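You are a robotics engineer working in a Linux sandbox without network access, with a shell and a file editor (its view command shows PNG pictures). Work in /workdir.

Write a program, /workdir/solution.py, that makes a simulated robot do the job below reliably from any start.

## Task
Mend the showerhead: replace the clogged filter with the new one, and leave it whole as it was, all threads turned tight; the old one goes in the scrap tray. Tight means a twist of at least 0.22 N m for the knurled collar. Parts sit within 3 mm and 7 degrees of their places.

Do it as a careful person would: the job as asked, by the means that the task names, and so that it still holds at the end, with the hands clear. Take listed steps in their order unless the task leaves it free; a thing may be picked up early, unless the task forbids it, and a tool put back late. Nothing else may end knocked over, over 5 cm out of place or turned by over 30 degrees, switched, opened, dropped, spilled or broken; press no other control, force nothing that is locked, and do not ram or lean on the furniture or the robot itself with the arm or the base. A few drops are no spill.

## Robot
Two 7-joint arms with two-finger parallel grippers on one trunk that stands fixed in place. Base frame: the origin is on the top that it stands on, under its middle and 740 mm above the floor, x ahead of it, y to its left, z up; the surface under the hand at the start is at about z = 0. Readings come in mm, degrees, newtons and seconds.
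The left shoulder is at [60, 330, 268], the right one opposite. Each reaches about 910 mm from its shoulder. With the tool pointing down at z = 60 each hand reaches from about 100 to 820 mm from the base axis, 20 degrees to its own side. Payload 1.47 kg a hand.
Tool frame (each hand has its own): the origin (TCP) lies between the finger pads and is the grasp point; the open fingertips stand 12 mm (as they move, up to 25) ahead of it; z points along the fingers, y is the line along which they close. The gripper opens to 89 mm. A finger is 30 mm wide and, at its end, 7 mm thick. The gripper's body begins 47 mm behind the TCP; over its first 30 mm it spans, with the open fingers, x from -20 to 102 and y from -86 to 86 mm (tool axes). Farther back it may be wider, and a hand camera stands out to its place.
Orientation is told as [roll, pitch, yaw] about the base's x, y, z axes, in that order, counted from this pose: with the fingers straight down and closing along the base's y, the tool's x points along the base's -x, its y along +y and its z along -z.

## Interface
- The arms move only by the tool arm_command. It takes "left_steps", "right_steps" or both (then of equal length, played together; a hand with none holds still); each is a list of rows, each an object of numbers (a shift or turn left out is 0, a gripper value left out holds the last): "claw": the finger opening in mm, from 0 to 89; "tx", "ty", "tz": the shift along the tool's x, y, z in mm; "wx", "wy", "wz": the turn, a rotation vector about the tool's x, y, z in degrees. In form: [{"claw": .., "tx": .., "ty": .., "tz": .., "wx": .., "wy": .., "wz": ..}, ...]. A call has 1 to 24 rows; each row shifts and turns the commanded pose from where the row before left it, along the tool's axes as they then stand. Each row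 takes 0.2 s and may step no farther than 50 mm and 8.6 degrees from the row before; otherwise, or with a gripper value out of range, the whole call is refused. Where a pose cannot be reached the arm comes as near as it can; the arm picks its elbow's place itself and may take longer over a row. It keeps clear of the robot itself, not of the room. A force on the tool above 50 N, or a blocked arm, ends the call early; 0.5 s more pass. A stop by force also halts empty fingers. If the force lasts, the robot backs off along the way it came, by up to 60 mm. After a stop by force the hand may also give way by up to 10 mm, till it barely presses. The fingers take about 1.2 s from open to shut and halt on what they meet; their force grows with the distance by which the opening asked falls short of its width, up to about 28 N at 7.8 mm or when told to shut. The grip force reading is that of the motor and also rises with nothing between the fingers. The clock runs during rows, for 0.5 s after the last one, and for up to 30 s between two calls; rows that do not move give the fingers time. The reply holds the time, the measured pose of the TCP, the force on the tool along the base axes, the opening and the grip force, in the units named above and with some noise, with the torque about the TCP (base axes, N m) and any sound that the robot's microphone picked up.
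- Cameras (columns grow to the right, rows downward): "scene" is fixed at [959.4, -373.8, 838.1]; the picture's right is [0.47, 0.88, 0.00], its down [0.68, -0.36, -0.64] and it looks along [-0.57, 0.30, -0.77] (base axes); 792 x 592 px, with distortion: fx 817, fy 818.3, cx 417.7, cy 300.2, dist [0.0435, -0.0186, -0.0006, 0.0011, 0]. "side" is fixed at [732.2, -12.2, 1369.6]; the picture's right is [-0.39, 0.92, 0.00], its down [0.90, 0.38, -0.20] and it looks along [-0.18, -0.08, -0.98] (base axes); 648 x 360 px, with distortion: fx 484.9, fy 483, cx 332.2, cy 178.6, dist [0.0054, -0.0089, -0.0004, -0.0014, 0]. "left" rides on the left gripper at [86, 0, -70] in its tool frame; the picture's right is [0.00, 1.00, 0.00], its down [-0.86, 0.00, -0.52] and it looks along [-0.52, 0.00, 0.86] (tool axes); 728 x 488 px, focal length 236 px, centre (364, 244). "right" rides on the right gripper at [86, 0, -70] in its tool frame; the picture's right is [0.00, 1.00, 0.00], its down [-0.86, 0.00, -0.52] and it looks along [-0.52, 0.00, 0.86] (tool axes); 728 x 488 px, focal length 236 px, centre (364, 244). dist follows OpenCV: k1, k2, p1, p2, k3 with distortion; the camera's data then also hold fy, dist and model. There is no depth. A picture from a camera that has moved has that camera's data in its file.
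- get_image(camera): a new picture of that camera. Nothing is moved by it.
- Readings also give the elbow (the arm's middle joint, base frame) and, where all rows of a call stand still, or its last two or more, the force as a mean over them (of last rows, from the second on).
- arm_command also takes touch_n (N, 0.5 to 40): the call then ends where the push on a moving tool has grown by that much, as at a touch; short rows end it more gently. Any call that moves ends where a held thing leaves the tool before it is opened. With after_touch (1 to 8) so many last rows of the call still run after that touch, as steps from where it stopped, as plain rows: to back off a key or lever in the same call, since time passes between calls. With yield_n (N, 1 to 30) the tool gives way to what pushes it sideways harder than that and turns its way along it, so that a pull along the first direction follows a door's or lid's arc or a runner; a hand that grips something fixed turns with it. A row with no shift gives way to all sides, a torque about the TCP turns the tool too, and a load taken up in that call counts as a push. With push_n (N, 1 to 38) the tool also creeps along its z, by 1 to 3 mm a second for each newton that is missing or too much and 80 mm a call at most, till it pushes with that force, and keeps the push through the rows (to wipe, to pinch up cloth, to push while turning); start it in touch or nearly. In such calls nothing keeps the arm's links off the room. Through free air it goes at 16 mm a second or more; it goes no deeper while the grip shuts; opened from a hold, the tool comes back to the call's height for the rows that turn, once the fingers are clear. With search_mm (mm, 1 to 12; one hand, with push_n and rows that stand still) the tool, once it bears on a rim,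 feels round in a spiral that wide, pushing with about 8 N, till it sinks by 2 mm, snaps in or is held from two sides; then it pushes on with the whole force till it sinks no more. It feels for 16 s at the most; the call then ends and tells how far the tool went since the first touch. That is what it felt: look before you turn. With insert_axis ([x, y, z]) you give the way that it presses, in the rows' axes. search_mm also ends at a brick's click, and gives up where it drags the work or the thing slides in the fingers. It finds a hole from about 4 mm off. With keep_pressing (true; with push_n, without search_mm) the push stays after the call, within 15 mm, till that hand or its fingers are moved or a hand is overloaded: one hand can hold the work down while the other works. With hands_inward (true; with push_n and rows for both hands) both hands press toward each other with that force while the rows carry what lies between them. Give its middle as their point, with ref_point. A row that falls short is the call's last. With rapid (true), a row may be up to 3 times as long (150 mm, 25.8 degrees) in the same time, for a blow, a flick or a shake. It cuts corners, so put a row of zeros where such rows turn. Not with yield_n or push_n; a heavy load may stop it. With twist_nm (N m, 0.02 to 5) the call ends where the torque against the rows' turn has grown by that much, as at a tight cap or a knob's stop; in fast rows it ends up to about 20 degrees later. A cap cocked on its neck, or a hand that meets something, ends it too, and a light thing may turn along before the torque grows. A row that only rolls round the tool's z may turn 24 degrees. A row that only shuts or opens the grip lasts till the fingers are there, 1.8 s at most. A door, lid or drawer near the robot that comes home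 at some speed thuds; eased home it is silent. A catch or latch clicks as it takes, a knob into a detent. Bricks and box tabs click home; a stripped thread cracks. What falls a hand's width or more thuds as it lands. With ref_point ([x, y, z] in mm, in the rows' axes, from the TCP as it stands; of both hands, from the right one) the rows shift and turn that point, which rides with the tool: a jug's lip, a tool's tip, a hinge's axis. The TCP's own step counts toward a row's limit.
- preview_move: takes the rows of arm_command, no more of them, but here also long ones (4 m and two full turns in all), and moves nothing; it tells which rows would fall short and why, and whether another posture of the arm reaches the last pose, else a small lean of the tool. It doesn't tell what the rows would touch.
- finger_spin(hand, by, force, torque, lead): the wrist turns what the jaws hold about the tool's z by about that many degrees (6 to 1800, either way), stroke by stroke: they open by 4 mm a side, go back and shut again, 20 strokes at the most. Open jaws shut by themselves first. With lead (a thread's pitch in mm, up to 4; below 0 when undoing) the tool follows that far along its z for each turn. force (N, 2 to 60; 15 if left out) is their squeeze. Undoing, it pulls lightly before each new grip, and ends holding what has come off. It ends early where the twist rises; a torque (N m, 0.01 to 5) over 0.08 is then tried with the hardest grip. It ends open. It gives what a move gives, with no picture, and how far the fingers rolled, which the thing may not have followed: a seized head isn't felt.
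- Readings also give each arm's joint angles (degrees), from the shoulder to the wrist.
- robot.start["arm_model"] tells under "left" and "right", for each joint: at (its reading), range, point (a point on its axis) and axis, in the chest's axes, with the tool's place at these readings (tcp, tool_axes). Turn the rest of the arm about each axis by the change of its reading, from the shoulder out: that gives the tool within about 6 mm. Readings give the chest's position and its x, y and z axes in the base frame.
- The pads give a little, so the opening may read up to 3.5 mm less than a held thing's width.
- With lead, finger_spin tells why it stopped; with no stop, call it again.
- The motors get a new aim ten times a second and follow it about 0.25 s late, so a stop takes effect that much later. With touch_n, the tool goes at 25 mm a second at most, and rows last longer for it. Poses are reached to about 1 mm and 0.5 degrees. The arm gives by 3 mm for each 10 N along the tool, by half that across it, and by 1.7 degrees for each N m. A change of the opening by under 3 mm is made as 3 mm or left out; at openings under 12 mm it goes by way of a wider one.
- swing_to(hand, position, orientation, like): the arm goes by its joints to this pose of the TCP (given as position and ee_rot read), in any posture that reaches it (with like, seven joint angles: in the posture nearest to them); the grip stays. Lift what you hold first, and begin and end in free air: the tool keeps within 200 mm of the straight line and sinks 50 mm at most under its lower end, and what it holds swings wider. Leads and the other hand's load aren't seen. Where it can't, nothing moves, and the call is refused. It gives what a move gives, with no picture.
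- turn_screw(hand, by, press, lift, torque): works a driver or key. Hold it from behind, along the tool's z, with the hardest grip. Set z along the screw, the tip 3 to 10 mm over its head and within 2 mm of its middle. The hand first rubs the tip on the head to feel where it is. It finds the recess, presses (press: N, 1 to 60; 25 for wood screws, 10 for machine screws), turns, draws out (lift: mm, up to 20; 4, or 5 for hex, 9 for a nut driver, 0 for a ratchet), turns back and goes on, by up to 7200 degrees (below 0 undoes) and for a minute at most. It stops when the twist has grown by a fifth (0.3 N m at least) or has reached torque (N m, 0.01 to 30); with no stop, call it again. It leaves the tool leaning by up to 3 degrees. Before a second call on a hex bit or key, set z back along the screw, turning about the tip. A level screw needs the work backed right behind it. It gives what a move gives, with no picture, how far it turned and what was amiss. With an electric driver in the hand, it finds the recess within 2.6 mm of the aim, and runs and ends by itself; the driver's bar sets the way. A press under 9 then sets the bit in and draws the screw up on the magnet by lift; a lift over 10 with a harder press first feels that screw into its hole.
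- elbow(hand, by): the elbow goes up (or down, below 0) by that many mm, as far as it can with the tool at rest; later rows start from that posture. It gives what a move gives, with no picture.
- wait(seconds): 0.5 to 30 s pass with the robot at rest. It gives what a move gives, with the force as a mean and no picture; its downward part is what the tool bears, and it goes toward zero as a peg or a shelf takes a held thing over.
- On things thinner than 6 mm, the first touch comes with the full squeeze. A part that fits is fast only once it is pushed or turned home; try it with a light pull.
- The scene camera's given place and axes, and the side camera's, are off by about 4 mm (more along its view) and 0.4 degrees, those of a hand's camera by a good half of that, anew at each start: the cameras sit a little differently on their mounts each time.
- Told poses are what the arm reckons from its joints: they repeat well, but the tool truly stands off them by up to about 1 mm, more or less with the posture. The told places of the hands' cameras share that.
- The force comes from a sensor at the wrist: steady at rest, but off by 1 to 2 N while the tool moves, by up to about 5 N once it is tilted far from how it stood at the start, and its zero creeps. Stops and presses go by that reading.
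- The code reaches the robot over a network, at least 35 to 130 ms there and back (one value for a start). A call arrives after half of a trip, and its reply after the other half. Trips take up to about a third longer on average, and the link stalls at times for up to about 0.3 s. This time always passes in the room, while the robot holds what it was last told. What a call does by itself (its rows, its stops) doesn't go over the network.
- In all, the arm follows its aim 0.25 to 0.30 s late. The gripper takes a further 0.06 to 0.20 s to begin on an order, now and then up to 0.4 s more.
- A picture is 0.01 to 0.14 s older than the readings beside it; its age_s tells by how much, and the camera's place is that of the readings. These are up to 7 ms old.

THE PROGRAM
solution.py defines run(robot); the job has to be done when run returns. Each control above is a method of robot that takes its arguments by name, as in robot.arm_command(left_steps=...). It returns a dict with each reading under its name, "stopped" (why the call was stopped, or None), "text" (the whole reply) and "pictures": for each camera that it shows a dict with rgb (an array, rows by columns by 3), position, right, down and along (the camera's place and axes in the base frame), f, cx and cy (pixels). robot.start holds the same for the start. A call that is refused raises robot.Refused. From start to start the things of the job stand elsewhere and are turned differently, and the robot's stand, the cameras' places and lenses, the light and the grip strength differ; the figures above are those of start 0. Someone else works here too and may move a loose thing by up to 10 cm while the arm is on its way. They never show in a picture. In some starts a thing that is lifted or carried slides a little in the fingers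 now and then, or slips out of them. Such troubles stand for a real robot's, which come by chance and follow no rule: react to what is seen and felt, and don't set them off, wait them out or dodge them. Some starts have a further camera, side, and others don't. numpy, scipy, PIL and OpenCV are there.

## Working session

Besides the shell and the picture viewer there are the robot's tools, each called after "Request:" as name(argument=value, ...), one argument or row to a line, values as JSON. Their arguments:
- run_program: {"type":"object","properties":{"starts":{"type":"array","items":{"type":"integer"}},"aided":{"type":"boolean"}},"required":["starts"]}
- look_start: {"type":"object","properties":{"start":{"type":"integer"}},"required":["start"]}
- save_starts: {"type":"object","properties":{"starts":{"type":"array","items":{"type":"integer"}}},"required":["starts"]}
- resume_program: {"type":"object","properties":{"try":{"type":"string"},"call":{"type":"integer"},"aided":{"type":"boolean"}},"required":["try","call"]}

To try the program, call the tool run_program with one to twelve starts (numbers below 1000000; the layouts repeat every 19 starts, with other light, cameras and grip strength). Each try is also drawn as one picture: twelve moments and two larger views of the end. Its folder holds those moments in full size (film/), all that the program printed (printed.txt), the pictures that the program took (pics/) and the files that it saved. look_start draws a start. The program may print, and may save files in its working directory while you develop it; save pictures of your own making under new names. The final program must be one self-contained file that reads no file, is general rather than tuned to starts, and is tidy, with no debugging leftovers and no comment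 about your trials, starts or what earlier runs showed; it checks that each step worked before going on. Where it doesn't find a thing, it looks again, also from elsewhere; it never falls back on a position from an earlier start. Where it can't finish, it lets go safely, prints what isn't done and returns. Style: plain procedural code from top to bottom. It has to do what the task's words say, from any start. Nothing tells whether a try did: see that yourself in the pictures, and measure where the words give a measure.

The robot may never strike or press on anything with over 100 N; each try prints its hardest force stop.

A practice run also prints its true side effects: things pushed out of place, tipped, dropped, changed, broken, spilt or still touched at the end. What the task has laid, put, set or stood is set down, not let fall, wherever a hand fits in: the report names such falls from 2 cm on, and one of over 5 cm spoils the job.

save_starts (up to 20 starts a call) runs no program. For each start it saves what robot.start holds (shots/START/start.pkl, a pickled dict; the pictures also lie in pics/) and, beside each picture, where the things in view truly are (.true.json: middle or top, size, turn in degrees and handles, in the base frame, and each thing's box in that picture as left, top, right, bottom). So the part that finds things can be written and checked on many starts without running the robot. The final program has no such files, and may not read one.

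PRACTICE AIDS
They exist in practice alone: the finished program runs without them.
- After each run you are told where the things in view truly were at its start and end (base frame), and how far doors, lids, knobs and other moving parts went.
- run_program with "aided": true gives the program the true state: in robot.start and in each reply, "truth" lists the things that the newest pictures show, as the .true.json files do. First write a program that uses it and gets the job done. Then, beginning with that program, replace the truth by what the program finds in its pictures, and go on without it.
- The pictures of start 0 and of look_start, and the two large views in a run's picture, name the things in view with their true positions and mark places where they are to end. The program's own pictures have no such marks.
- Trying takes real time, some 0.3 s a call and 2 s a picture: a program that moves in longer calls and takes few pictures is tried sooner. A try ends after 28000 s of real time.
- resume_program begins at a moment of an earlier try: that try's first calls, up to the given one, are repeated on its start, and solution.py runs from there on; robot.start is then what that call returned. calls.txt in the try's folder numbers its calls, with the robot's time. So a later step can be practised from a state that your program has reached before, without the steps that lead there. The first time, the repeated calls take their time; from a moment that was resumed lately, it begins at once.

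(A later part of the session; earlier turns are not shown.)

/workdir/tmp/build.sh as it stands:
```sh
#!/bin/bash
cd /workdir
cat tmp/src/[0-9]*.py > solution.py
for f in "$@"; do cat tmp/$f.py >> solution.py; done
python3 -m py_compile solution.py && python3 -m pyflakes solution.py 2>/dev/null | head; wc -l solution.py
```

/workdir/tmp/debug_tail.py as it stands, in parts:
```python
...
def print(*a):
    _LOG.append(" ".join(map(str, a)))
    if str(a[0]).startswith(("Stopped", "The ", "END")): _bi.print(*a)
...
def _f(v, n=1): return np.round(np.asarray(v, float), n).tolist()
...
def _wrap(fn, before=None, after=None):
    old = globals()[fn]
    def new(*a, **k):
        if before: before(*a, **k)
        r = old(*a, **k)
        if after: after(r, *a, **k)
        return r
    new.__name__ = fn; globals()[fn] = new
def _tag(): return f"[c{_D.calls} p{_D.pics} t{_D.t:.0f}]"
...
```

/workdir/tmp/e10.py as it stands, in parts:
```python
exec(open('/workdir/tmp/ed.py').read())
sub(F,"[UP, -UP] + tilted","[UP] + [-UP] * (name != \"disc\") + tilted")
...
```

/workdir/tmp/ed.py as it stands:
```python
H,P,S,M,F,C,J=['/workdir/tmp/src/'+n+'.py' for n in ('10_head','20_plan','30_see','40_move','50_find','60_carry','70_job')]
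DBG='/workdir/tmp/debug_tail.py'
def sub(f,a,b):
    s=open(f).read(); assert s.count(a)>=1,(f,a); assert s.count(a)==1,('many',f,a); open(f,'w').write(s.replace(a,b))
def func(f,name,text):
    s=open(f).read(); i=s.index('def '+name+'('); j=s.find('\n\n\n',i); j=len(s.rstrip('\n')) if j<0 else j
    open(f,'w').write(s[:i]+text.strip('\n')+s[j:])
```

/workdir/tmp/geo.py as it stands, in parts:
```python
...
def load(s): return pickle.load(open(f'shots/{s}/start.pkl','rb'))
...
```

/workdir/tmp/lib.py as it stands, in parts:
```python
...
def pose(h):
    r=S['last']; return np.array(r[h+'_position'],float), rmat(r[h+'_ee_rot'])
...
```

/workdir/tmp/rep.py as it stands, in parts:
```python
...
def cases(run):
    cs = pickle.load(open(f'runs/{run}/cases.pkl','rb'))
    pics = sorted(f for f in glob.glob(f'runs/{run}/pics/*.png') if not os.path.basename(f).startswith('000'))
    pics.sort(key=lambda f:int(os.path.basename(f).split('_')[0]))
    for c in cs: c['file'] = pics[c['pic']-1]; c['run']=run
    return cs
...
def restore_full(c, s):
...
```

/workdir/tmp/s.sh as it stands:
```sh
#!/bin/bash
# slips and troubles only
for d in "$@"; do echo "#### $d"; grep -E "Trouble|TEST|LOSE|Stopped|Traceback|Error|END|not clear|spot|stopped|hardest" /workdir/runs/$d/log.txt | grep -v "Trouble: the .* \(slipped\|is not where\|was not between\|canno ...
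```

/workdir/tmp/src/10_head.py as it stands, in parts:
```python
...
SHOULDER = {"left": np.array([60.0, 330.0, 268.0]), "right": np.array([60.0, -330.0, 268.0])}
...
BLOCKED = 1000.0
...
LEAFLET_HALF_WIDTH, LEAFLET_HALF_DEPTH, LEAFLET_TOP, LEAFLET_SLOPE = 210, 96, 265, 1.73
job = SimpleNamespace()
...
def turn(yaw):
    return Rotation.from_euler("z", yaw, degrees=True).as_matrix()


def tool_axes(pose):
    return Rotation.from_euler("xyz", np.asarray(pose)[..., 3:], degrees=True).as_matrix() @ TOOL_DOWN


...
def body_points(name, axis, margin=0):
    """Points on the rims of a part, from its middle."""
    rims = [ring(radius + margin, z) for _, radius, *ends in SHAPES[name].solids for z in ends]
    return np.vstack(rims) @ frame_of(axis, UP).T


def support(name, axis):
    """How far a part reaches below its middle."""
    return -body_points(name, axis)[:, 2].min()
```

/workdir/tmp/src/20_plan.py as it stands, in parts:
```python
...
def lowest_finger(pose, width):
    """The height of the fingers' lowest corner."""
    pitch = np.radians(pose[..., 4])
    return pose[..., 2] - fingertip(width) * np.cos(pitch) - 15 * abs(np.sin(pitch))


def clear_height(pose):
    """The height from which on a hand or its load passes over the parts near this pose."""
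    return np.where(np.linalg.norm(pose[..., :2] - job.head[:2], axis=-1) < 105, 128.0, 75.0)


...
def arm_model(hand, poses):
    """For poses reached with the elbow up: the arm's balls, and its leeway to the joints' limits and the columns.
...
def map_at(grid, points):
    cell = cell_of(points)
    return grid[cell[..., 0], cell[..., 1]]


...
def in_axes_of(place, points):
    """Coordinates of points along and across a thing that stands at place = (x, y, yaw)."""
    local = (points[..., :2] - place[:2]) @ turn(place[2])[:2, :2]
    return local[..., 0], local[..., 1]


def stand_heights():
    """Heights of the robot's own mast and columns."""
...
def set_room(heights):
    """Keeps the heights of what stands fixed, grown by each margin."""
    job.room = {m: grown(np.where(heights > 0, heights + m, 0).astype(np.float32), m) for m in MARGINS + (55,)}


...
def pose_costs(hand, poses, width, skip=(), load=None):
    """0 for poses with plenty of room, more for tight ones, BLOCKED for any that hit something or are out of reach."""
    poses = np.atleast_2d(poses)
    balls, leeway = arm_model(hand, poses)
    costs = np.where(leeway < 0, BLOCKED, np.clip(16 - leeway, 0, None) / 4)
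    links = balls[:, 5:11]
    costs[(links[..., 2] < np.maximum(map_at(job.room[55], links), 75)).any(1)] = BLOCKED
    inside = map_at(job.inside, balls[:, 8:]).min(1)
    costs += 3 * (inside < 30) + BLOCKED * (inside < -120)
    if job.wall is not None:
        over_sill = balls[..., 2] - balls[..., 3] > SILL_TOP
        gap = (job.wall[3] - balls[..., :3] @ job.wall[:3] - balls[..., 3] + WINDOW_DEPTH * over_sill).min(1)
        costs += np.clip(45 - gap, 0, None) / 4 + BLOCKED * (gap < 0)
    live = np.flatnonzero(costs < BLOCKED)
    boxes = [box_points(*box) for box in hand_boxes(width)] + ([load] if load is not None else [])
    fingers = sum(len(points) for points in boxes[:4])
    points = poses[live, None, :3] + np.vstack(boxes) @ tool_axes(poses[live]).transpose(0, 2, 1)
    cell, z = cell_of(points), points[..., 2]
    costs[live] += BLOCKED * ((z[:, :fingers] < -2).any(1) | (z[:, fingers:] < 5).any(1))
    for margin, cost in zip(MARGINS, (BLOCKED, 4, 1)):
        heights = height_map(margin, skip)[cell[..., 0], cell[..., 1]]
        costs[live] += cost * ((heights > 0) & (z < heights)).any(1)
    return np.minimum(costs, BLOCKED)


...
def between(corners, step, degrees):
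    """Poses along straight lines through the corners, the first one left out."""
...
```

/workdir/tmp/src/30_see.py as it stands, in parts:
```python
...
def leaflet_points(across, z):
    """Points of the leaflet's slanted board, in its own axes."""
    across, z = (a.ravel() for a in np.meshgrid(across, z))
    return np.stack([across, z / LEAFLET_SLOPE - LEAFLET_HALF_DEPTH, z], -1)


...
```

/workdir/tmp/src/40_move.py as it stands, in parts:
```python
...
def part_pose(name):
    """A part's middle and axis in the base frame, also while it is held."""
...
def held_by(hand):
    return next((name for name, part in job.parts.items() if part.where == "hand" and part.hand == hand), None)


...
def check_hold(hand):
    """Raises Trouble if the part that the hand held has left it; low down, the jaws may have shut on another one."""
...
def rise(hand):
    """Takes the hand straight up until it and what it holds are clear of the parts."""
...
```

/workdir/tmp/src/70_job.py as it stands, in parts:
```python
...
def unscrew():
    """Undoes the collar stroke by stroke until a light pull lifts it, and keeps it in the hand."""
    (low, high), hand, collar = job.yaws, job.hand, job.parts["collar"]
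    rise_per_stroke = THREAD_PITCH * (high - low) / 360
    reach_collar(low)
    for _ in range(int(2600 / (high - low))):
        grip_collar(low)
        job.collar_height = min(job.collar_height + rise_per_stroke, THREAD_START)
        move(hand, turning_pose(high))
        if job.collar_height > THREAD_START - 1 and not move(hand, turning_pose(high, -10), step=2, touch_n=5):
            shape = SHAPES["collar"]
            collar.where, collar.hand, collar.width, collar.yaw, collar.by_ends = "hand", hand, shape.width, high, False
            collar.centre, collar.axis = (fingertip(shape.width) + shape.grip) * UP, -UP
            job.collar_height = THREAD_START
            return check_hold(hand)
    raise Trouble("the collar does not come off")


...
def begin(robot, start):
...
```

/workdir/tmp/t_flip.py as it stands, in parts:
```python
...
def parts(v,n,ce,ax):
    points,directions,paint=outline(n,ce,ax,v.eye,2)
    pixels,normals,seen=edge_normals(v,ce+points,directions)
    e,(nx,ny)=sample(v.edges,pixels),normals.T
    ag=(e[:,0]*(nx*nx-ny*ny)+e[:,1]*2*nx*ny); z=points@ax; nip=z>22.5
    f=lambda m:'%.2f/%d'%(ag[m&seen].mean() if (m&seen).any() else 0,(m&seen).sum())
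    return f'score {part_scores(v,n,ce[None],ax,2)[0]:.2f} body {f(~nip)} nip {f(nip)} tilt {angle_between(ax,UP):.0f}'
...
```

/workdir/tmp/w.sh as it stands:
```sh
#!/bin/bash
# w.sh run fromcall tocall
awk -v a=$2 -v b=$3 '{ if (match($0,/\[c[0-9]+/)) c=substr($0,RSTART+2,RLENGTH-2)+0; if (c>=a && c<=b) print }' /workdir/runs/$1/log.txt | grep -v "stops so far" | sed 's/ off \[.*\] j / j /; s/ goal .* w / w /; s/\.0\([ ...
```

```bash
cd /workdir; tmp/s.sh 041_start56 041_start59 | cut -c1-125; echo; tmp/s.sh 041_start53 | cut -c1-140; grep -c "TEST SLIP" runs/041_*/log.txt
```

```text
#### 041_start56
spot [c15] new filter 0.68 ([368,-289,30],[-0,-0,-1])
Trouble: the new filter lies otherwise than was thought.
TEST SLIP [c170] new filter [400,-74,158] pitch -1
LOSE [c177] new filter absent [0.13,0.21] [399.7,-74.9,74] TRUE [144,-4,17] tilt 91
spot [c181] new filter 0.56 ([144,3,17.5],[-1,0,0])
LOSE [c190] new filter cannot be taken where it seems to be [] [143,-3.6,17.5] TRUE [144,-4,17] tilt 91
LOSE [c195] new filter absent [0.1,0.24] [399.7,-74.9,74] TRUE [144,-4,17] tilt 91
spot [c207] new filter 0.4 ([147,-6,17.5],[-1,0,0])
LOSE [c216] new filter cannot be taken where it seems to be [] [143,-3.5,17.5] TRUE [144,-4,17] tilt 91
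spot [c224] new filter 0.27 ([147,-5,17.5],[-1,0,0])
spot [c233] new filter 0.29 ([140,-2,17.5],[-1,0,0])
LOSE [c245] new filter cannot be taken where it seems to be [] [143,-3.7,17.5] TRUE [144,-4,17] tilt 91
LOSE [c250] new filter absent [0.13,0.24] [399.7,-74.9,74] TRUE [144,-4,17] tilt 91
spot [c258] new filter 0.21 ([202,10,30],[-0,-0,-1])
LOSE [c263] new filter absent [0.11,0.28] [399.7,-74.9,74] TRUE [144,-4,17] tilt 91
spot [c271] new filter 0.19 ([147,-3,17.5],[-1,0,0])
spot [c279] new filter 0.2 ([143,-1,17.5],[-1,0,0])
spot [c287] new filter 0.2 ([141,4,17.5],[-1,0,0])
LOSE [c292] new filter absent [0.12,0.25] [399.7,-74.9,74] TRUE [144,-4,17] tilt 91
spot [c301] new filter 0.19 ([143,-2,17.5],[-1,0,0])
LOSE [c306] new filter absent [0.14,0.32] [399.7,-74.9,74] TRUE [144,-4,17] tilt 91
spot [c314] new filter 0.2 ([143,-2,17.5],[-1,0,0])
spot [c322] new filter 0.19 ([142,2,17.5],[-1,0,0])
spot [c330] new filter 0.21 ([148,-4,17.5],[-1,0,0])
Stopped: the new filter was not found. Not done: putting the showerhead together with the new filter; getting the clogged fil
END [c330] cpu 193
#### 041_start59
spot [c16] new filter 0.66 ([379,-41,30],[-0,-0,-1])
TEST SLIP [c118] disc [476,-243,29] pitch 0
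spot [c125] disc 0.51 ([473,-241,4.5],[0,0,1])
Trouble: the new filter lies otherwise than was thought.
TEST SLIP [c240] collar [500,-120,138] pitch 0
LOSE [c247] collar absent [0.35,0.42] [499.9,-75.1,85] TRUE [512,-4452,-730] tilt 0
spot [c251] collar 0.35 ([669,-55,28.9],[0.38,-0.92,0])
LOSE [c261] collar cannot be taken where it seems to be [] [683.2,-43.2,30.8] 
LOSE [c273] collar was not between the jaws [] [500.2,-69.7,86.3] 
spot [c283] collar 0.38 ([525,-110,20.2],[0,0,1])
LOSE [c295] collar cannot be taken where it seems to be [] [543,-103.4,38.9] 
spot [c303] collar 0.5 ([757,290,28.9],[1,0,0])
LOSE [c309] collar absent [0.38,0.55] [499.9,-75.1,85] 
spot [c317] collar 0.37 ([633,-114,32.9],[-0.92,-0.38,0])
LOSE [c326] collar cannot be taken where it seems to be [] [638.9,-131.5,30.4] 
LOSE [c331] collar absent [0.32,0.36] [499.9,-75.1,85] TRUE [512,-4452,-730] tilt 0
spot [c339] collar 0.4 ([664,-57,28.9],[0.38,-0.92,0])
LOSE [c349] collar cannot be taken where it seems to be [] [670.1,-50.5,31] 
spot [c358] collar 0.36 ([351,35,28.9],[0,1,0])
Trouble: the collar lies otherwise than was thought.
LOSE [c380] collar cannot be taken where it seems to be [] [353.9,59,28.9] 
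spot [c389] collar 0.43 ([443,-58,28.9],[-1,0,0])
Trouble: the collar lies otherwise than was thought.
Trouble: the collar lies otherwise than was thought.
Trouble: the collar lies otherwise than was thought.
LOSE [c424] collar cannot be taken where it seems to be [] [487.9,-107.4,40.1] 
LOSE [c432] collar absent [0.31,0.38] [499.9,-75.1,85] 
spot [c441] collar 0.35 ([558,-71,38.9],[1,0,0])
Trouble: the collar lies otherwise than was thought.
Trouble: the collar lies otherwise than was thought.
LOSE [c466] collar cannot be taken where it seems to be [] [531.2,-72.3,20.4] 
LOSE [c471] collar absent [0.31,0.38] [499.9,-75.1,85] TRUE [512,-4452,-730] tilt 0
spot [c483] collar 0.34 ([631,-113,28.9],[-1,0,0])
Trouble: the collar lies otherwise than was thought.
LOSE [c497] collar cannot be taken where it seems to be [] [635.2,-123,30.2] 
spot [c505] collar 0.36 ([542,-81,38.9],[-1,0,0])
LOSE [c527] collar was not between the jaws [] [518.2,-92.4,38.9] 
spot [c536] collar 0.4 ([659,-125,32.9],[0.92,0.38,0])
LOSE [c545] collar cannot be taken where it seems to be [] [659.5,-130,32.9] 
Stopped: the collar was not found. Not done: putting the showerhead together with the new filter; getting the clogged filter 
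END [c547] cpu 306

#### 041_start53
spot [c15] new filter 0.64 ([99,-13,30],[-0,-0,-1])
LOSE [c78] collar slipped  [] [275.1,-189.9,94.7] TRUE [275,-250,79] tilt 0
LOSE [c101] collar slipped  [] [282.9,-213.6,97.6] TRUE [275,-250,85] tilt 0
LOSE [c131] collar slipped  [] [274.9,-190.3,95.2] TRUE [274,-254,88] tilt 9
LOSE [c154] collar slipped  [] [274.6,-189.2,95.4] TRUE [275,-250,85] tilt 0
LOSE [c184] collar slipped  [] [275.5,-189.6,94.1] TRUE [275,-250,85] tilt 0
LOSE [c207] collar slipped  [] [275.4,-189.8,94.6] TRUE [275,-250,85] tilt 0
LOSE [c233] collar slipped  [] [274.8,-189.4,94.9] TRUE [275,-250,85] tilt 0
TEST SLIP [c277] face [371,-346,40] pitch 0
LOSE [c285] face absent [0.14,0.21] [275,-249.9,96.2] TRUE [377,-358,15] tilt 0
spot [c289] face 0.6 ([376,-354,15.2],[0,0,1])
TEST SLIP [c331] old filter [238,-543,58] pitch 0
spot [c338] old filter 0.32 ([249,-584,21.5],[0.38,-0.92,0])
Trouble: the new filter lies otherwise than was thought.
TEST SLIP [c366] new filter [93,-16,55] pitch -15
spot [c373] new filter 0.59 ([94,-19,30],[0,0,1])
END [c526] cpu 150
runs/041_start48/log.txt:2
runs/041_start50/log.txt:1
runs/041_start51/log.txt:4
runs/041_start53/log.txt:3
runs/041_start54/log.txt:4
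runs/041_start55/log.txt:4
runs/041_start56/log.txt:1
runs/041_start58/log.txt:3
runs/041_start59/log.txt:2
runs/041_start60/log.txt:2
runs/041_start62/log.txt:4
runs/041_start63/log.txt:4
```

```bash
cd /workdir; tmp/w.sh 041_start53 15 135 260 | head -70; sed -n 66,80p runs/041_start53/calls.txt
```

```text
spot [c15 p8 t17] new filter 0.64 ([99,-13,30],[-0,-0,-1])
== [c15 p8 t17] choose_hand [] cpu 15
hand right [140. 260.] [80,320]
== [c15 p8 t17] calibrate [] cpu 23
travel [c19 p8 t42] right [275,-250,160,0,0,80] j [8,-50,13,167,12,62,111] elb 54
move [c22 p9 t46] False [274.8,-251.5,120.3,-0.1,0.2,80.2] w 76.0 
move [c25 p10 t50] False [275,-251.8,120.2,0,0.3,160] w 76.0 
move [c28 p11 t54] False [277.4,-250.3,120.2,0.1,0.1,240.1] w 76.0 
move [c31 p12 t58] False [276.7,-248.1,120.3,0,0,320.3] w 76.0 
head [275,-249.9,0] error [84.3,0.48,-71.73] [0.84,0.79,0.84,0.83,0.86] TRUE [275,-250,96] tilt 0 yaw -90.0
== [c34 p13 t61] bring ['collar','table'] cpu 26
travel [c40 p13 t72] right [275,-250,148,0,0,140] j [8,-48,13,168,11,60,51] elb 52
move [c41 p13 t75] False [274.7,-250,92.7,0.1,0,139.9] w 68.0 
move [c66 p13 t150] True [275,-250,98.6,-0.1,0,259.7] w 56.4 
move [c70 p13 t160] True [274.9,-250.1,99,0,0.2,259.9] w 56.4 
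move [c74 p13 t172] False [274.8,-250.3,109.5,0.1,0,259.9] w 56.4 
LOSE [c78 p13 t178] collar slipped out of the fingers [] [275.1,-189.9,94.7] TRUE [275,-250,79] tilt 0 yaw -90.0
Trouble: the collar slipped out of the fingers.
travel [c82 p13 t182] right [275,-250,153,0,0,260] j [29,-48,-10,168,-8,61,-53] elb 38
sight [c84 p14 t183] collar right [0.76,0.76] head [274.8,-249.7,85] [-0,0.01,1] TRUE [275,-250,85] tilt 0 yaw 73.0
travel [c88 p14 t191] right [275,-250,154,0,0,140] j [11,-48,10,168,8,61,54] elb 38
move [c89 p14 t194] False [275.9,-250,98.5,-0.1,0.2,139.7] w 68.4 
move [c93 p14 t202] True [275.4,-249.8,98.1,0,0,259.8] w 58.0 
move [c97 p14 t213] False [275.5,-249.8,107.6,0.2,0.2,259.7] w 58.0 
LOSE [c101 p14 t220] collar slipped out of the fingers [] [282.9,-213.6,97.6] TRUE [275,-250,85] tilt 0 yaw 73.0
Trouble: the collar slipped out of the fingers.
travel [c105 p14 t224] right [275,-250,153,0,0,260] j [34,-49,-14,167,-12,61,-50] elb 57
sight [c107 p15 t225] collar right [0.52,0.66] head [273.1,-254.6,93] [0,-0.02,1] TRUE [274,-254,88] tilt 9 yaw -166.0
travel [c110 p15 t233] right [275,-250,154,0,0,140] j [6,-49,14,167,12,61,50] elb 59
move [c111 p15 t235] False [274.7,-250.2,99,0.1,0,140.2] w 67.6 
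move [c115 p15 t243] True [274.8,-250.1,98.8,0.1,0.1,259.9] w 57.6 
move [c119 p15 t254] True [274.8,-250.5,98.7,0.1,0.1,259.8] w 57.6 
move [c123 p15 t264] True [274.7,-250.3,98.8,0.2,0.1,259.7] w 57.6 
move [c127 p15 t275] False [274.9,-250.1,108.4,-0.3,0,260.1] w 57.6 
LOSE [c131 p15 t282] collar slipped out of the fingers [] [274.9,-190.3,95.2] TRUE [274,-254,88] tilt 9 yaw -166.0
Trouble: the collar slipped out of the fingers.
travel [c135 p15 t287] right [275,-250,153,0,0,260] j [29,-48,-9,168,-7,61,-54] elb 35
66 149.8 s arm_command
67 153.8 s arm_command
68 155.6 s arm_command
69 159.2 s arm_command
70 160.3 s arm_command
71 164.5 s arm_command
72 166.2 s arm_command
73 169.9 s arm_command
74 171.5 s arm_command
75 172.3 s preview_move
76 173.5 s arm_command
77 176.1 s wait
78 177.8 s arm_command
79 179.0 s arm_command
80 179.8 s arm_command
```

```bash
cd /workdir; for r in 041_start50 041_start54 038_start39 033_start34 021_start15; do [ -d runs/$r ] && { echo "## $r"; grep -A3 -m1 -E "move .* False \[.*,1(0[6-9]|1[0-2])(\.[0-9])?,|move .* False \[[^]]*, 1(0[6-9]|1[0-2])\.[0-9], " runs/$r/log.txt | cut -c1-170; }; done; grep -l "collar slipped" runs/*/log.txt | tr '\n' ' '; echo; grep -h "hardest" runs/0[2-4]*/log.txt | sort | uniq -c | head
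```

```text
## 041_start50
      move [c73 p13 t176] False [301.3, 194.9, 109.1, 0.0, -0.1, -50.0] goal [301.4, 194.5, 108.9, 0.0, 0.0, 310.0] F [-0.2, -0.3, -0.7] T [0.04, -0.02, 0.0] w 57.6 
   make_way left [460.0, 180.0, 420.0, 0.0, -0.0, -185.0] j [-13.0, -9.0, 30.0, 93.0, 4.0, 94.0, 11.0] elb [67.1, 305.0, 565.0]
   travel [c78 p13 t184] right [229.0, 291.0, 99.0, 0.0, 0.0, 310.0] off [-0.1, 0.0, 0.0, 0.1, -0.1, 0.0] j [60.0, 43.0, 21.0, 79.0, -16.0, 61.0, -46.0] elb 43
   grip  [c80 p14 t185] collar [0.7, 0.71] in hand [0.2, -0.0, 13.9] 0.0 change [0.2, -0.0, 0.0] -> [229.0, 290.6, 85.4] TRUE [228.0, 290.0, 85.0] tilt 0 yaw -15.0
## 041_start54
      move [c91 p13 t233] False [549.7, -27.1, 109.4, 0.0, -0.1, -89.9] goal [549.8, -27.0, 108.9, 0.0, 0.0, 270.0] F [-0.1, 0.5, -0.2] T [-0.07, -0.01, -0.01] w 55.9 
   travel [c93 p13 t237] right [646.0, -123.0, 99.0, 0.0, 0.0, 270.0] off [0.6, -0.1, 0.5, 0.2, -0.2, 0.1] j [5.0, 38.0, 18.0, 87.0, -14.0, 57.0, -62.0] elb 38
   grip  [c95 p14 t239] collar [0.8, 0.8] in hand [1.0, 0.5, 13.4] 0.0 change [1.0, 0.5, -0.5] -> [647.2, -122.2, 86.9] TRUE [646.0, -123.0, 86.0] tilt 1 yaw -15.0
TEST SLIP [c97 p14 t244] collar [646.0, -122.0, 53.0] pitch 0 w 0.0
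## 038_start39
      move [c74 p13 t179] False [275.5, -249.6, 108.4, 0.0, -0.2, 179.8] goal [275.2, -249.9, 108.9, 0.0, 0.0, 180.0] F [0.0, 0.0, -0.7] T [0.01, 0.0, 0.0] w 57.9 
   travel [c76 p13 t184] left [179.0, -154.0, 99.0, 0.0, 0.0, 180.0] off [-0.0, 0.4, 0.1, 0.0, -0.1, -0.1] j [85.0, 15.0, -9.0, 120.0, 4.0, 44.0, 73.0] elb 11
   grip  [c78 p14 t185] collar [0.78, 0.78] in hand [0.4, -0.1, 14.6] 0.0 change [0.4, -0.1, 0.6] -> [180.0, -153.3, 84.7] TRUE [179.0, -153.0, 84.0] tilt 0 yaw 30.0
      move [c80 p14 t191] True [179.3, -154.6, 25.1, 0.0, -0.2, 179.8] goal [179.2, -153.9, 14.1, 0.0, 0.0, 180.0] F [0.1, 0.2, 0.3] T [0.02, -0.02, 0.0] w 57.9 [179.7, -
## 033_start34
      move [c73 p11 t171] False [275.5, -249.9, 109.5, 0.2, -0.1, 179.8] goal [275.4, -250.1, 108.9, 0.0, 0.0, 180.0] F [-0.2, 0.1, -0.4] T [-0.02, -0.02, -0.01] w 58.0 
   travel [c75 p11 t176] left [179.0, -154.0, 99.0, 0.0, 0.0, 180.0] off [0.2, 0.2, -0.4, 0.1, -0.1, -0.1] j [86.0, 15.0, -10.0, 121.0, 4.0, 44.0, 73.0] elb 12
   grip  [c77 p12 t177] collar [0.84, 0.83] in hand [-0.4, -0.1, 14.5] 0.0 change [-0.4, -0.1, 0.6] -> [179.3, -153.8, 84.0] TRUE [179.0, -154.0, 84.0] tilt 0 yaw 30.0
      move [c79 p12 t183] True [179.8, -154.4, 24.8, 0.1, -0.1, 179.8] goal [179.4, -154.1, 14.1, 0.0, 0.0, 180.0] F [-0.5, 0.2, 0.1] T [0.01, -0.06, 0.0] w 58.0 [179.3, 
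runs/031_start20/log.txt runs/031_start23/log.txt runs/031_start24/log.txt runs/031_start25/log.txt runs/033_start28/log.txt runs/033_start29/log.txt runs/033_start31/log.txt runs/038_start41/log.txt runs/038_start42/log.txt runs/038_start43/log.txt runs/038_start45/log.txt runs/038_start46/log.txt runs/038_start52/log.txt runs/041_start48/log.txt runs/041_start51/log.txt runs/041_start53/log.txt runs/041_start54/log.txt runs/041_start59/log.txt runs/041_start62/log.txt runs/041_start63/log.txt 
     76       extra: arm_command {'hardest press of base, trunk or arm so far': '68 N'}
     14       extra: wait {'hardest press of base, trunk or arm so far': '68 N'}
```

```bash
cd /workdir; for f in $(grep -l "collar slipped" runs/*/log.txt); do grep -B1 "LOSE.*collar slipped" $f | grep -v "^--" | awk -v f=$f '/^TEST/{t=1;next} /LOSE/{if(!t)print f, $0; t=0}' ; done | cut -c1-170; grep -l "hardest" runs/*/log.txt | tr '\n' ' '; tmp/w.sh 041_start59 228 247 200
```

```text
runs/031_start24/log.txt    LOSE [c86 p14 t186] collar slipped out of the fingers [] [345.5, -100.6, 50.8] TRUE [344.0, -100.0, 85.0] tilt 0 yaw 33.0
runs/031_start25/log.txt    LOSE [c81 p13 t190] collar slipped out of the fingers [] [285.6, -0.3, 94.2] TRUE [175.0, 0.0, 79.0] tilt 0 yaw -90.0
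runs/031_start25/log.txt    LOSE [c270 p49 t480] collar slipped out of the fingers [] [260.2, 0.4, 66.4] TRUE [260.0, 1.0, 10.0] tilt 0 yaw 35.0
runs/041_start48/log.txt    LOSE [c379 p72 t698] collar slipped out of the fingers [] [399.7, -75.0, 126.9] TRUE [408.0, -119.0, 138.0] tilt 0 yaw 115.0
runs/041_start53/log.txt    LOSE [c78 p13 t178] collar slipped out of the fingers [] [275.1, -189.9, 94.7] TRUE [275.0, -250.0, 79.0] tilt 0 yaw -90.0
runs/041_start53/log.txt    LOSE [c101 p14 t220] collar slipped out of the fingers [] [282.9, -213.6, 97.6] TRUE [275.0, -250.0, 85.0] tilt 0 yaw 73.0
runs/041_start53/log.txt    LOSE [c131 p15 t282] collar slipped out of the fingers [] [274.9, -190.3, 95.2] TRUE [274.0, -254.0, 88.0] tilt 9 yaw -166.0
runs/041_start53/log.txt    LOSE [c154 p16 t325] collar slipped out of the fingers [] [274.6, -189.2, 95.4] TRUE [275.0, -250.0, 85.0] tilt 0 yaw -18.0
runs/041_start53/log.txt    LOSE [c184 p17 t387] collar slipped out of the fingers [] [275.5, -189.6, 94.1] TRUE [275.0, -250.0, 85.0] tilt 0 yaw 130.0
runs/041_start53/log.txt    LOSE [c207 p18 t429] collar slipped out of the fingers [] [275.4, -189.8, 94.6] TRUE [275.0, -250.0, 85.0] tilt 0 yaw -111.0
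runs/041_start53/log.txt    LOSE [c233 p19 t481] collar slipped out of the fingers [] [274.8, -189.4, 94.9] TRUE [275.0, -250.0, 85.0] tilt 0 yaw 31.0
runs/041_start63/log.txt    LOSE [c439 p93 t794] collar slipped out of the fingers [] [168.8, 120.8, 73.6] TRUE [169.0, 121.0, 10.0] tilt 0 yaw 23.0
runs/041_start48/log.txt travel [c229 p45 t433] right [404,-171,92,0,0,-90] j [-19,-5,44,146,5,38,-69] elb 18
sight [c231 p46 t434] collar right [0.6,0.59] table [403.3,-170.5,10.3] [-0,0,1] TRUE [404,-171,10] tilt 0 yaw 119.0
move [c233 p46 t442] False [403.5,-170.3,24.2,0.2,0.1,-90.1] w 76.0 
sight [c235 p47 t443] collar right [0.76] table [404,-170.5,10] [0,0.01,1] TRUE [404,-171,10] tilt 0 yaw 119.0
extra: arm_command {'heard': 'thud,thud'}
TEST SLIP [c240 p47 t453] collar [500,-120,138] pitch 0 w 0.0
LOSE [c242 p47 t458] collar slipped out of the fingers [] [499.8,-120,138] TRUE [404,-171,10] tilt 0 yaw 119.0
Trouble: the collar slipped out of the fingers.
travel [c245 p47 t461] right [500,-75,153,0,0,260] j [-13,17,46,115,-14,54,-39] elb 54
LOSE [c247 p48 t462] collar is not where it was expected [0.35,0.42] [499.9,-75.1,85] TRUE [512,-4452,-730] tilt 0 yaw -55.0
```

```bash
cd /workdir; python3 - <<'E'
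exec(open('/workdir/tmp/ed.py').read())
sub(J,'''            return check_hold(hand)
''','''            return rise(hand)
''')
E
grep -n -m1 "hardest" runs/041_start48/log.txt; n=$(grep -n -m1 "hardest" runs/041_start48/log.txt | cut -d: -f1); sed -n "$((n-14)),$((n+22))p" runs/041_start48/log.txt | grep -v hardest | cut -c1-230; grep -E "^   head|^   hand" runs/041_start48/log.txt
```

```text
124:      extra: arm_command {'hardest press of base, trunk or arm so far': '68 N'}
   grip  [c286 p57 t530] face [0.88, 0.86] in hand [-10.6, -0.1, 21.2] -124.7 change [1.8, -0.1, -0.1] -> [496.5, -145.7, 98.4] TRUE [496.0, -147.0, 96.0] tilt 90 yaw 136.0
      move [c288 p57 t536] True [511.4, -131.6, 37.6, 0.1, -35.0, 225.2] goal [511.7, -131.4, 25.2, 0.0, -34.7, 225.3] F [0.7, -1.1, -0.2] T [0.07, 0.13, -0.11] w 48.0 [496.7, -146.3, 26.3]
   sight [c291 p58 t538] face left [0.79] table [476.3, -157.3, 23.3] [-0.91, -0.41, -0.1] TRUE [494.0, -146.0, 23.0] tilt 96 yaw 140.0
      preview: right hand would fall short: row 23, 24 (row 23: the arm would meet the other arm; short by 11.0 mm and 0.0 degrees; no clear posture reaches the last pose from here; it does with the tool turned by [13.0, 6.0, -4.0
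   make_way left [610.0, 180.0, 340.0, 0.0, 0.0, 231.0] j [6.0, 20.0, 13.0, 73.0, -4.0, 87.0, 68.0] elb [206.0, 304.0, 526.1]
   travel [c298 p58 t554] right [480.0, -156.0, 98.0, 0.0, -15.0, 204.0] off [-0.3, 0.1, -0.0, 0.1, -0.1, 0.1] j [-121.0, -23.0, 140.0, 114.0, 15.0, 64.0, -13.0] elb 64
   sight [c300 p59 t555] face right [0.68] table [494.3, -145.2, 23.6] [-0.7, -0.71, -0.1] TRUE [494.0, -146.0, 23.0] tilt 96 yaw 140.0
Trouble: the face lies otherwise than was thought.
      preview: left hand would fall short: row 16, 17, 18, 19, 20, 21, 22, 23, 24 (row 16: the arm would meet the other arm; short by 16.0 mm and 1.0 degrees; another posture of the arm reaches the last pose)
   make_way right [610.0, -330.0, 340.0, -0.0, 0.0, -231.0] j [-135.0, -24.0, 121.0, 79.0, 20.0, 88.0, 37.0] elb [193.2, -262.0, 525.1]
   travel [c308 p59 t580] left [488.0, -152.0, 100.0, 0.0, -40.0, 46.0] off [-0.5, 0.0, -0.2, 0.1, -0.1, 0.0] j [44.0, 57.0, 32.0, 64.0, -62.0, 90.0, -52.0] elb 54
   sight [c310 p60 t581] face left [0.87] table [491.4, -148.1, 23.9] [-0.69, -0.72, -0.1] TRUE [494.0, -146.0, 23.0] tilt 96 yaw 140.0
      move [c312 p60 t586] False [484.7, -154.5, 35.1, 0.0, -40.0, 46.2] goal [485.0, -154.8, 35.0, 0.0, -40.0, 46.2] F [-0.8, 0.8, 0.5] T [-0.11, -0.04, -0.1] w 63.2 
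   sight [c314 p61 t588] face left [0.92] table [490.5, -149.0, 25.0] [-0.69, -0.72, -0.1] TRUE [494.0, -146.0, 23.0] tilt 96 yaw 140.0
Trouble: the left arm was held up: stopped in row 16 (left hand): the arm was blocked (forearm on something outside); the commanded pose is now the measured one.
   travel [c321 p61 t602] left [453.0, -281.0, 100.0, 0.0, 55.0, 66.0] off [-0.3, 0.4, -0.2, 0.1, 0.1, 0.1] j [29.0, 53.0, 26.0, 79.0, 51.0, 42.0, -108.0] elb 54
   grip  [c323 p62 t602] face [0.97, 0.97] in hand [0.9, 0.3, 13.6] 55.5 change [0.3, 0.3, 0.6] -> [446.9, -291.2, 93.1] TRUE [446.0, -293.0, 88.0] tilt 1 yaw 124.0
      move [c325 p62 t609] True [452.6, -281.5, 27.2, 0.1, 55.6, 66.5] goal [452.5, -281.1, 16.1, 0.0, 55.5, 66.2] F [0.5, 0.2, 0.2] T [-0.08, 0.07, -0.03] w 47.2 [447.6, -292.1, 20.2]
   sight [c328 p63 t611] face left [0.79] table [447.3, -291.9, 15.2] [-0.0, -0.0, 1.0] TRUE [447.0, -294.0, 15.0] tilt 0 yaw 124.0
      preview: right hand would fall short: row 23, 24 (row 23: the arm would meet the other arm; short by 11.0 mm and 0.0 degrees; no clear posture reaches the last pose from here; it does with the tool turned by [12.0, 9.0, 0.0]
   make_way left [460.0, 80.0, 340.0, -0.0, 0.0, 249.0] j [39.0, -1.0, -7.0, 100.0, -0.0, 82.0, 101.0] elb [100.0, 306.1, 562.0]
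   travel [c337 p63 t632] right [447.0, -292.0, 95.0, 0.0, 0.0, -54.0] off [0.1, -0.2, -0.4, 0.1, 0.1, 0.1] j [-110.0, 5.0, 116.0, 144.0, -7.0, 38.0, -115.0] elb 24
   sight [c339 p64 t633] face right [0.89] table [446.5, -294.2, 15.2] [0.0, -0.0, 1.0] TRUE [447.0, -294.0, 15.0] tilt 0 yaw 124.0
   head [397.5, -75.0, 0.0] tray [646.0, -138.0, 175.0] leaflet [350.0, 101.2, 0.0] ['scene', 'right', 'left', 'side']
   hand right [160. 280.] [100.0, 340.0]
   head [400.1, -75.2, 0.0] error [85.25, 1.46, -70.18] [0.71, 0.84, 0.82, 0.82, 0.87] TRUE [400.0, -75.0, 96.0] tilt 0 yaw 0.0
```

```bash
cd /workdir; cat > tmp/t_48.py <<'E'
exec(open('/workdir/tmp/rep.py').read())
cs=cases('041_start48')
c=[c for c in cs if c['pic']==61][0]
restore_full(c,0)
print(job.leaflet, c['state']['reading']['left_elbow'], c['state']['reading']['left_joint angles'])
a=np.array([485,-155,90,0,-40,46.]); 
for b in (np.array([453,-281,100,0,55,66.]),):
  P=np.vstack([[485,-155,35,0,-40,46.],a,between([a,b],40,10)])
  balls,lee=arm_model('left',P)
  for p,bl in zip(P,balls):
    print(p.round(), (bl[:11,2]-map_at(job.room[55],bl[:11])).round().astype(int), bl[0,:3].round(), bl[5,:3].round(),bl[6,:3].round())
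E
python3 tmp/t_48.py; sed -n 314,322p runs/041_start48/calls.txt; ls runs/041_start48/pics | sed -n 60,68p | tr '\n' ' '; ls runs/041_start48/film
```

```text
[350.   101.25   0.  ] [238.0, 110.2, 361.1] [45.7, 62.9, 29.2, 62.4, -63.0, 86.0, -48.7]
[ 485. -155.   35.    0.  -40.   46.] [ 69  51  13 -20 -52 219 356 329 279 239 224] [194.  86. 375.] [278.  15. 400.] [275. -63. 356.]
[ 485. -155.   90.    0.  -40.   46.] [ 80  75  29 -13 -52 238 395 376 333 291 279] [187.  95. 399.] [271.  26. 433.] [269. -55. 395.]
[ 482. -168.   91.    0.  -30.   48.] [ 79  79  32 -12 -52 225 335 385 345 311 304] [195. 101. 403.] [280.  36. 440.] [282. -46. 405.]
[ 479. -180.   92.    0.  -21.   50.] [ 83  83  34 -10 -52 211 322 390 351 326 323] [202. 108. 407.] [289.  47. 447.] [295. -36. 413.]
[ 475. -193.   93.    0.  -12.   52.] [ 87  87  37  -9 -52 195 307 390 350 336 335] [209. 116. 411.] [298.  58. 452.] [307. -25. 419.]
[ 472. -205.   94.    0.   -2.   54.] [ 91  91  40  -8 -52 184 289 322 343 341 341] [216. 123. 415.] [307.  69. 455.] [319. -13. 421.]
[ 469. -218.   95.    0.    8.   56.] [ 95  95  42  -7 -52 165 275 285 331 341 340] [221. 130. 419.] [315.  78. 457.] [329.  -3. 421.]
[ 466. -231.   96.    0.   17.   58.] [ 98  98  44  -6 -52 151 252 245 314 336 332] [226. 137. 422.] [321.  86. 456.] [337.   7. 419.]
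[ 463. -243.   97.    0.   26.   60.] [100 100  45  -5 -52 141 232 209 294 328 318] [230. 141. 424.] [327.  92. 454.] [344.  14. 413.]
[ 459. -256.   98.    0.   36.   62.] [ 99  99  45  -6 -52 129 217 178 271 316 298] [233. 144. 423.] [333.  96. 449.] [349.  19. 405.]
[ 456. -268.   99.    0.   46.   64.] [ 96  96  43  -6 -52 122 200 153 178 302 272] [237. 145. 420.] [338.  98. 441.] [354.  23. 395.]
[ 453. -281.  100.    0.   55.   66.] [ 90  90  39  -8 -52 111 187 134 148 284 242] [242. 145. 414.] [343.  98. 430.] [359.  25. 382.]
314 587.6 s get_image
315 590.2 s arm_command
316 591.8 s arm_command
317 592.5 s preview_move
318 597.1 s arm_command
319 599.1 s elbow
320 599.8 s preview_move
321 601.5 s arm_command
322 602.5 s wait
165_right.png 175_right.json 175_right.png 176_scene.json 176_scene.png 177_side.json 177_side.png 182_right.json 182_right.png 00_0s.png
01_46s.png
02_73s.png
03_110s.png
04_169s.png
05_238s.png
06_281s.png
07_368s.png
08_512s.png
09_668s.png
10_743s.png
11_823s.png
```

```bash
cd /workdir; cat > tmp/t_elb.py <<'E'
exec(open('/workdir/tmp/rep.py').read())
def segdist(a,b,c,d):
    t=np.linspace(0,1,30)[:,None]
    return np.linalg.norm((a+(b-a)*t)[:,None]-(c+(d-c)*t)[None],axis=-1).min()
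out=[]
for run in sorted(glob.glob('runs/0[34]*')):
    if not os.path.exists(run+'/cases.pkl'): continue
    cs=pickle.load(open(run+'/cases.pkl','rb')); best=(1e9,)
    for c in cs:
        s=c['state']; L=s['leaflet']
        if L is None: continue
        A,B=(leaflet_points([x],[265])[0]@turn(L[2]).T+L*[1,1,0] for x in(-210,210))
        for h in SHOULDER:
            r=s['reading']; e=np.array(r[h+'_elbow']); pose=np.r_[r[h+'_position'],r[h+'_ee_rot']]
            w=pose[:3]-247*tool_axes(pose)[:,2]
            d=min(segdist(e,w,A,B),segdist(e,SHOULDER[h],A,B))
            if d<best[0]: best=(round(d),h,c['pic'],c['subject'],pose.round().astype(int).tolist(),e.round().astype(int).tolist())
    if len(best)>1: out.append((best,run))
for b,run in sorted(out)[:22]: print(run[5:],*b)
E
python3 tmp/t_elb.py
```

```text
041_start48 70 left 56 face [538, -171, 38, 0, 55, -155] [210, 93, 368]
039_start46 122 right 24 disc [-290, -580, 420, 0, 0, 53] [-217, -318, 377]
038_start40 132 right 53 new filter [302, -20, 31, 0, -30, -62] [166, -220, 523]
038_start52 149 left 33 new filter [275, 137, 108, 0, -40, -140] [76, 317, 565]
041_start63 150 right 39 new filter [228, 315, 106, 0, 55, -50] [161, -131, 465]
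038_start44 151 right 28 new filter [228, 314, 105, 0, 55, -50] [153, -127, 465]
038_start47 152 left 153 new filter [419, 212, 101, 0, 45, -110] [137, 281, 551]
041_start55 152 right 55 face [226, -31, 99, 0, 55, 11] [269, -312, 479]
038_start38 154 left 45 disc [194, -183, 101, 0, 0, -140] [112, 187, 524]
038_start46 158 right 87 disc [-340, -629, 418, 0, 0, 52] [-210, -379, 384]
033_start31 162 right 11 face [301, 197, 120, 0, 0, 10] [285, -224, 431]
030_start0 172 left 39 collar [611, 230, 340, 0, 0, -125] [191, 284, 531]
033_start28 172 right 25 disc [228, -48, 100, 0, 0, -40] [42, -347, 565]
041_start59 174 left 63 collar [525, -110, 153, 0, 0, 120] [253, 212, 462]
041_start56 177 right 26 old filter [699, 48, 70, 0, 15, -140] [300, -204, 391]
031_start26 178 left 17 face [560, 230, 420, 0, 0, -102] [159, 283, 545]
041_start62 179 left 45 face [399, 116, 36, 0, 0, 110] [136, 267, 549]
038_start45 180 left 17 face [610, 230, 339, 0, 0, -110] [194, 305, 533]
033_start29 181 left 60 collar [510, 80, 340, 0, 0, -95] [140, 291, 552]
041_start50 184 right 42 face [182, -69, 35, 0, 0, -110] [46, -318, 565]
038_start41 186 left 56 new filter [152, -18, 105, 0, 55, -5] [112, 183, 522]
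031_start25 204 left 34 new filter [222, 325, 66, 0, -15, 140] [-68, 414, 523]
```

```bash
cd /workdir; for f in runs/0[2-4]*/log.txt; do h=$(grep -m1 "^   head" $f | sed 's/^   head \(\[[^]]*\]\).*/\1/'); grep -v "extra:\|preview" $f | grep -B1 "LOSE.*slipped" | grep -v "^--" | awk -v f=${f:5:11} -v h="$h" '/^TEST/{t=1;next} /LOSE/{if(!t){sub(/slipped out of the fingers \[\]/,""); sub(/TRUE.*/,""); sub(/ *LOSE/,""); print f, $0, "head", h, "| before:", substr(prev,1,60)}; t=0; next} {prev=$0; sub(/^ */,"",prev)}' ; done | sed 's/, /,/g' | cut -c1-190; ls -d runs/0[2-4]*/log.txt | wc -l
```

```text
031_start24  [c86 p14 t186] collar  [345.5,-100.6,50.8]  head [226.2,-98.8,0.0] | before: Trouble: the left arm was held up: the held thing left the t
031_start24  [c213 p42 t368] old filter  [243.9,-250.7,157.4]  head [226.2,-98.8,0.0] | before: sight [c207 p42 t358] old filter left [0.67] table [229.4,-
031_start25  [c81 p13 t190] collar  [285.6,-0.3,94.2]  head [175.0,1.2,0.0] | before: move [c77 p13 t182] False [175.1,-0.1,105.7,0.0,0.1,169
031_start25  [c270 p49 t480] collar  [260.2,0.4,66.4]  head [175.0,1.2,0.0] | before: sight [c266 p49 t471] collar left [0.68] table [260.2,0.7,
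038_start41  [c326 p62 t589] disc  [138.7,94.5,162.6]  head [226.2,97.5,0.0] | before: sight [c320 p62 t578] disc right [0.86] table [80.6,123.5,
038_start47  [c321 p69 t588] new filter  [12.2,170.7,105.8]  head [302.5,193.8,0.0] | before: sight [c314 p69 t572] new filter left [0.65] table [-57.6,1
038_start47  [c566 p117 t1030] new filter  [343.7,160.4,151.9]  head [302.5,193.8,0.0] | before: sight [c560 p117 t1018] new filter left [0.67] table [418.3,
041_start48  [c252 p48 t476] face  [382.5,-112.2,172.8]  head [397.5,-75.0,0.0] | before: sight [c246 p48 t464] face right [0.79] table [496.6,-171.4
041_start53  [c78 p13 t178] collar  [275.1,-189.9,94.7]  head [275.0,-250.0,0.0] | before: move [c74 p13 t172] False [274.8,-250.3,109.5,0.1,0.0,2
041_start53  [c101 p14 t220] collar  [282.9,-213.6,97.6]  head [275.0,-250.0,0.0] | before: move [c97 p14 t213] False [275.5,-249.8,107.6,0.2,0.2,2
041_start53  [c131 p15 t282] collar  [274.9,-190.3,95.2]  head [275.0,-250.0,0.0] | before: move [c127 p15 t275] False [274.9,-250.1,108.4,-0.3,0.0,
041_start53  [c154 p16 t325] collar  [274.6,-189.2,95.4]  head [275.0,-250.0,0.0] | before: move [c150 p16 t318] False [274.9,-250.0,108.6,-0.2,0.1,
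041_start53  [c184 p17 t387] collar  [275.5,-189.6,94.1]  head [275.0,-250.0,0.0] | before: move [c180 p17 t381] False [275.1,-250.1,108.7,0.0,0.1,
041_start53  [c207 p18 t429] collar  [275.4,-189.8,94.6]  head [275.0,-250.0,0.0] | before: move [c203 p18 t423] False [275.3,-250.4,108.6,-0.1,0.0,
041_start53  [c233 p19 t481] collar  [274.8,-189.4,94.9]  head [275.0,-250.0,0.0] | before: move [c229 p19 t474] False [275.1,-250.2,109.3,0.1,0.2,
041_start63  [c209 p41 t388] new filter  [176.9,175.1,153.6]  head [170.0,-1.2,0.0] | before: sight [c203 p41 t378] new filter right [0.81] table [219.3,
041_start63  [c439 p93 t794] collar  [168.8,120.8,73.6]  head [170.0,-1.2,0.0] | before: sight [c435 p93 t785] collar right [0.82] table [168.8,120.
45
```

```bash
cd /workdir; python3 - <<'E'
exec(open('/workdir/tmp/ed.py').read())
sub(P,'''    links = balls[:, 5:11]
    costs[(links[..., 2] < np.maximum(map_at(job.room[55], links), 75)).any(1)] = BLOCKED
''','''    links = balls[:, [0, 1, *range(5, 11)]]
    headroom = links[..., 2] - np.maximum(map_at(job.room[55], links), 75)
    costs += np.clip(110 - headroom[:, :3].min(1), 0, None) / 4 + BLOCKED * (headroom < 0).any(1)
''')
E
cat > tmp/t_elb2.py <<'E'
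exec(open('/workdir/tmp/rep.py').read())
out=[]
for run in sorted(glob.glob('runs/0[34]*')):
    if not os.path.exists(run+'/cases.pkl'): continue
    cs=pickle.load(open(run+'/cases.pkl','rb'))
    if not cs: continue
    begin(None,_d0); job.leaflet=cs[0]['state']['leaflet']; job.tray=None
    heights=stand_heights()
    if job.leaflet is not None:
        across, back = in_axes_of(job.leaflet, job.cells)
        board = (abs(across) < LEAFLET_HALF_WIDTH + 5) & (abs(back) < LEAFLET_HALF_DEPTH + 4)
        heights = np.maximum(heights, board * np.clip((back + LEAFLET_HALF_DEPTH + 6) * LEAFLET_SLOPE, 0, LEAFLET_TOP + 4)).astype(np.float32)
    set_room(heights); best=(1e9,)
    for c in cs:
        h=c['hand']; r=c['state']['reading']; pose=np.r_[r[h+'_position'],r[h+'_ee_rot']]
        b=arm_model(h,pose[None])[0][0][[0,1,5]]
        d=b[:,2]-np.maximum(map_at(job.room[55],b),75)
        if d.min()<best[0]: best=(round(d.min()),d.round().tolist(),h,c['pic'],c['subject'],pose.round().astype(int).tolist())
    out.append((best,run))
for b,run in sorted(out)[:14]: print(run[5:],*b)
E
python3 tmp/t_elb2.py
```

```text
041_start48 46 [72.0, 46.0, 210.0] left 56 face [538, -171, 38, 0, 55, -155]
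038_start47 62 [311.0, 62.0, 217.0] right 42 new filter [422, 261, 64, 0, 0, -110]
033_start28 116 [349.0, 116.0, 185.0] right 31 new filter [457, 261, 67, 0, 15, -110]
041_start59 140 [389.0, 140.0, 295.0] left 97 collar [354, 37, 97, 0, 55, -87]
033_start34 174 [174.0, 270.0, 298.0] left 21 old filter [246, -508, 141, 0, 55, 85]
038_start38 201 [201.0, 201.0, 228.0] left 45 disc [194, -183, 101, 0, 0, -140]
041_start54 231 [231.0, 231.0, 266.0] right 38 old filter [808, 74, 73, 0, 40, -160]
033_start35 234 [234.0, 234.0, 268.0] right 23 old filter [807, 73, 72, 0, 40, -160]
031_start20 251 [251.0, 251.0, 291.0] left 31 old filter [267, -464, 71, 0, 30, 90]
033_start31 254 [325.0, 325.0, 254.0] right 28 new filter [368, 340, 67, 0, 15, -110]
038_start39 256 [256.0, 256.0, 294.0] left 31 old filter [265, -462, 72, 0, 30, 90]
041_start58 259 [259.0, 259.0, 296.0] left 26 old filter [266, -461, 72, 0, 30, 90]
041_start50 263 [324.0, 324.0, 263.0] right 33 new filter [368, 340, 67, 0, 15, -110]
036_start32 267 [310.0, 310.0, 267.0] right 15 new filter [173, -171, 66, 0, 55, -60]
```

```bash
cd /workdir; cat >> tmp/debug_tail.py <<'E'
def _fo(hand, route):
    name = held_by(hand); w = job.reading[hand + "_width"]; pose = job.aim[hand]
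    low = lowest_finger(pose, w); load = None
    if name:
        c, a = part_pose(name); low = min(low, c[2] - support(name, a)); load = job.parts[name].centre + body_points(name, job.parts[name].axis)
    if job.head is None: return
    costs = pose_costs(hand, between(route, 10, 5), w, load=load)
    if low < clear_height(pose) - 5 or costs.max() >= 5:
        print("   ROUTE not clear?", _tag(), hand, name, "low", round(float(low)), "blocked", int((costs >= BLOCKED).sum()), "max", _f(costs[costs < BLOCKED].max(initial=0)), [_f(p, 0) for p in route])
_wrap("follow", _fo)
E
tail -22 tmp/debug_tail.py | head -14 | cut -c1-160; tmp/build.sh debug_tail
```

```text
    finally:
        print("END", _tag(), "cpu", round(_time.process_time()))
        _pickle.dump(_D.cases, open("cases.pkl", "wb"))
        open("log.txt", "w").write("\n".join(_LOG) + "\n")
_wrap("find_tray", after=lambda r, *a, **k: print("   tray", _tag(), None if r is None else _f(r), "was", None if job.tray is None else _f(job.tray), [t.get("to
import traceback as _tb
_persist0 = persist
def persist(*a):
    try: return _persist0(*a)
    except (GiveUp, Trouble): raise
    except Exception:
        print("Traceback", _tb.format_exc()); raise
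def _fo(hand, route):
    name = held_by(hand); w = job.reading[hand + "_width"]; pose = job.aim[hand]
1802 solution.py
```

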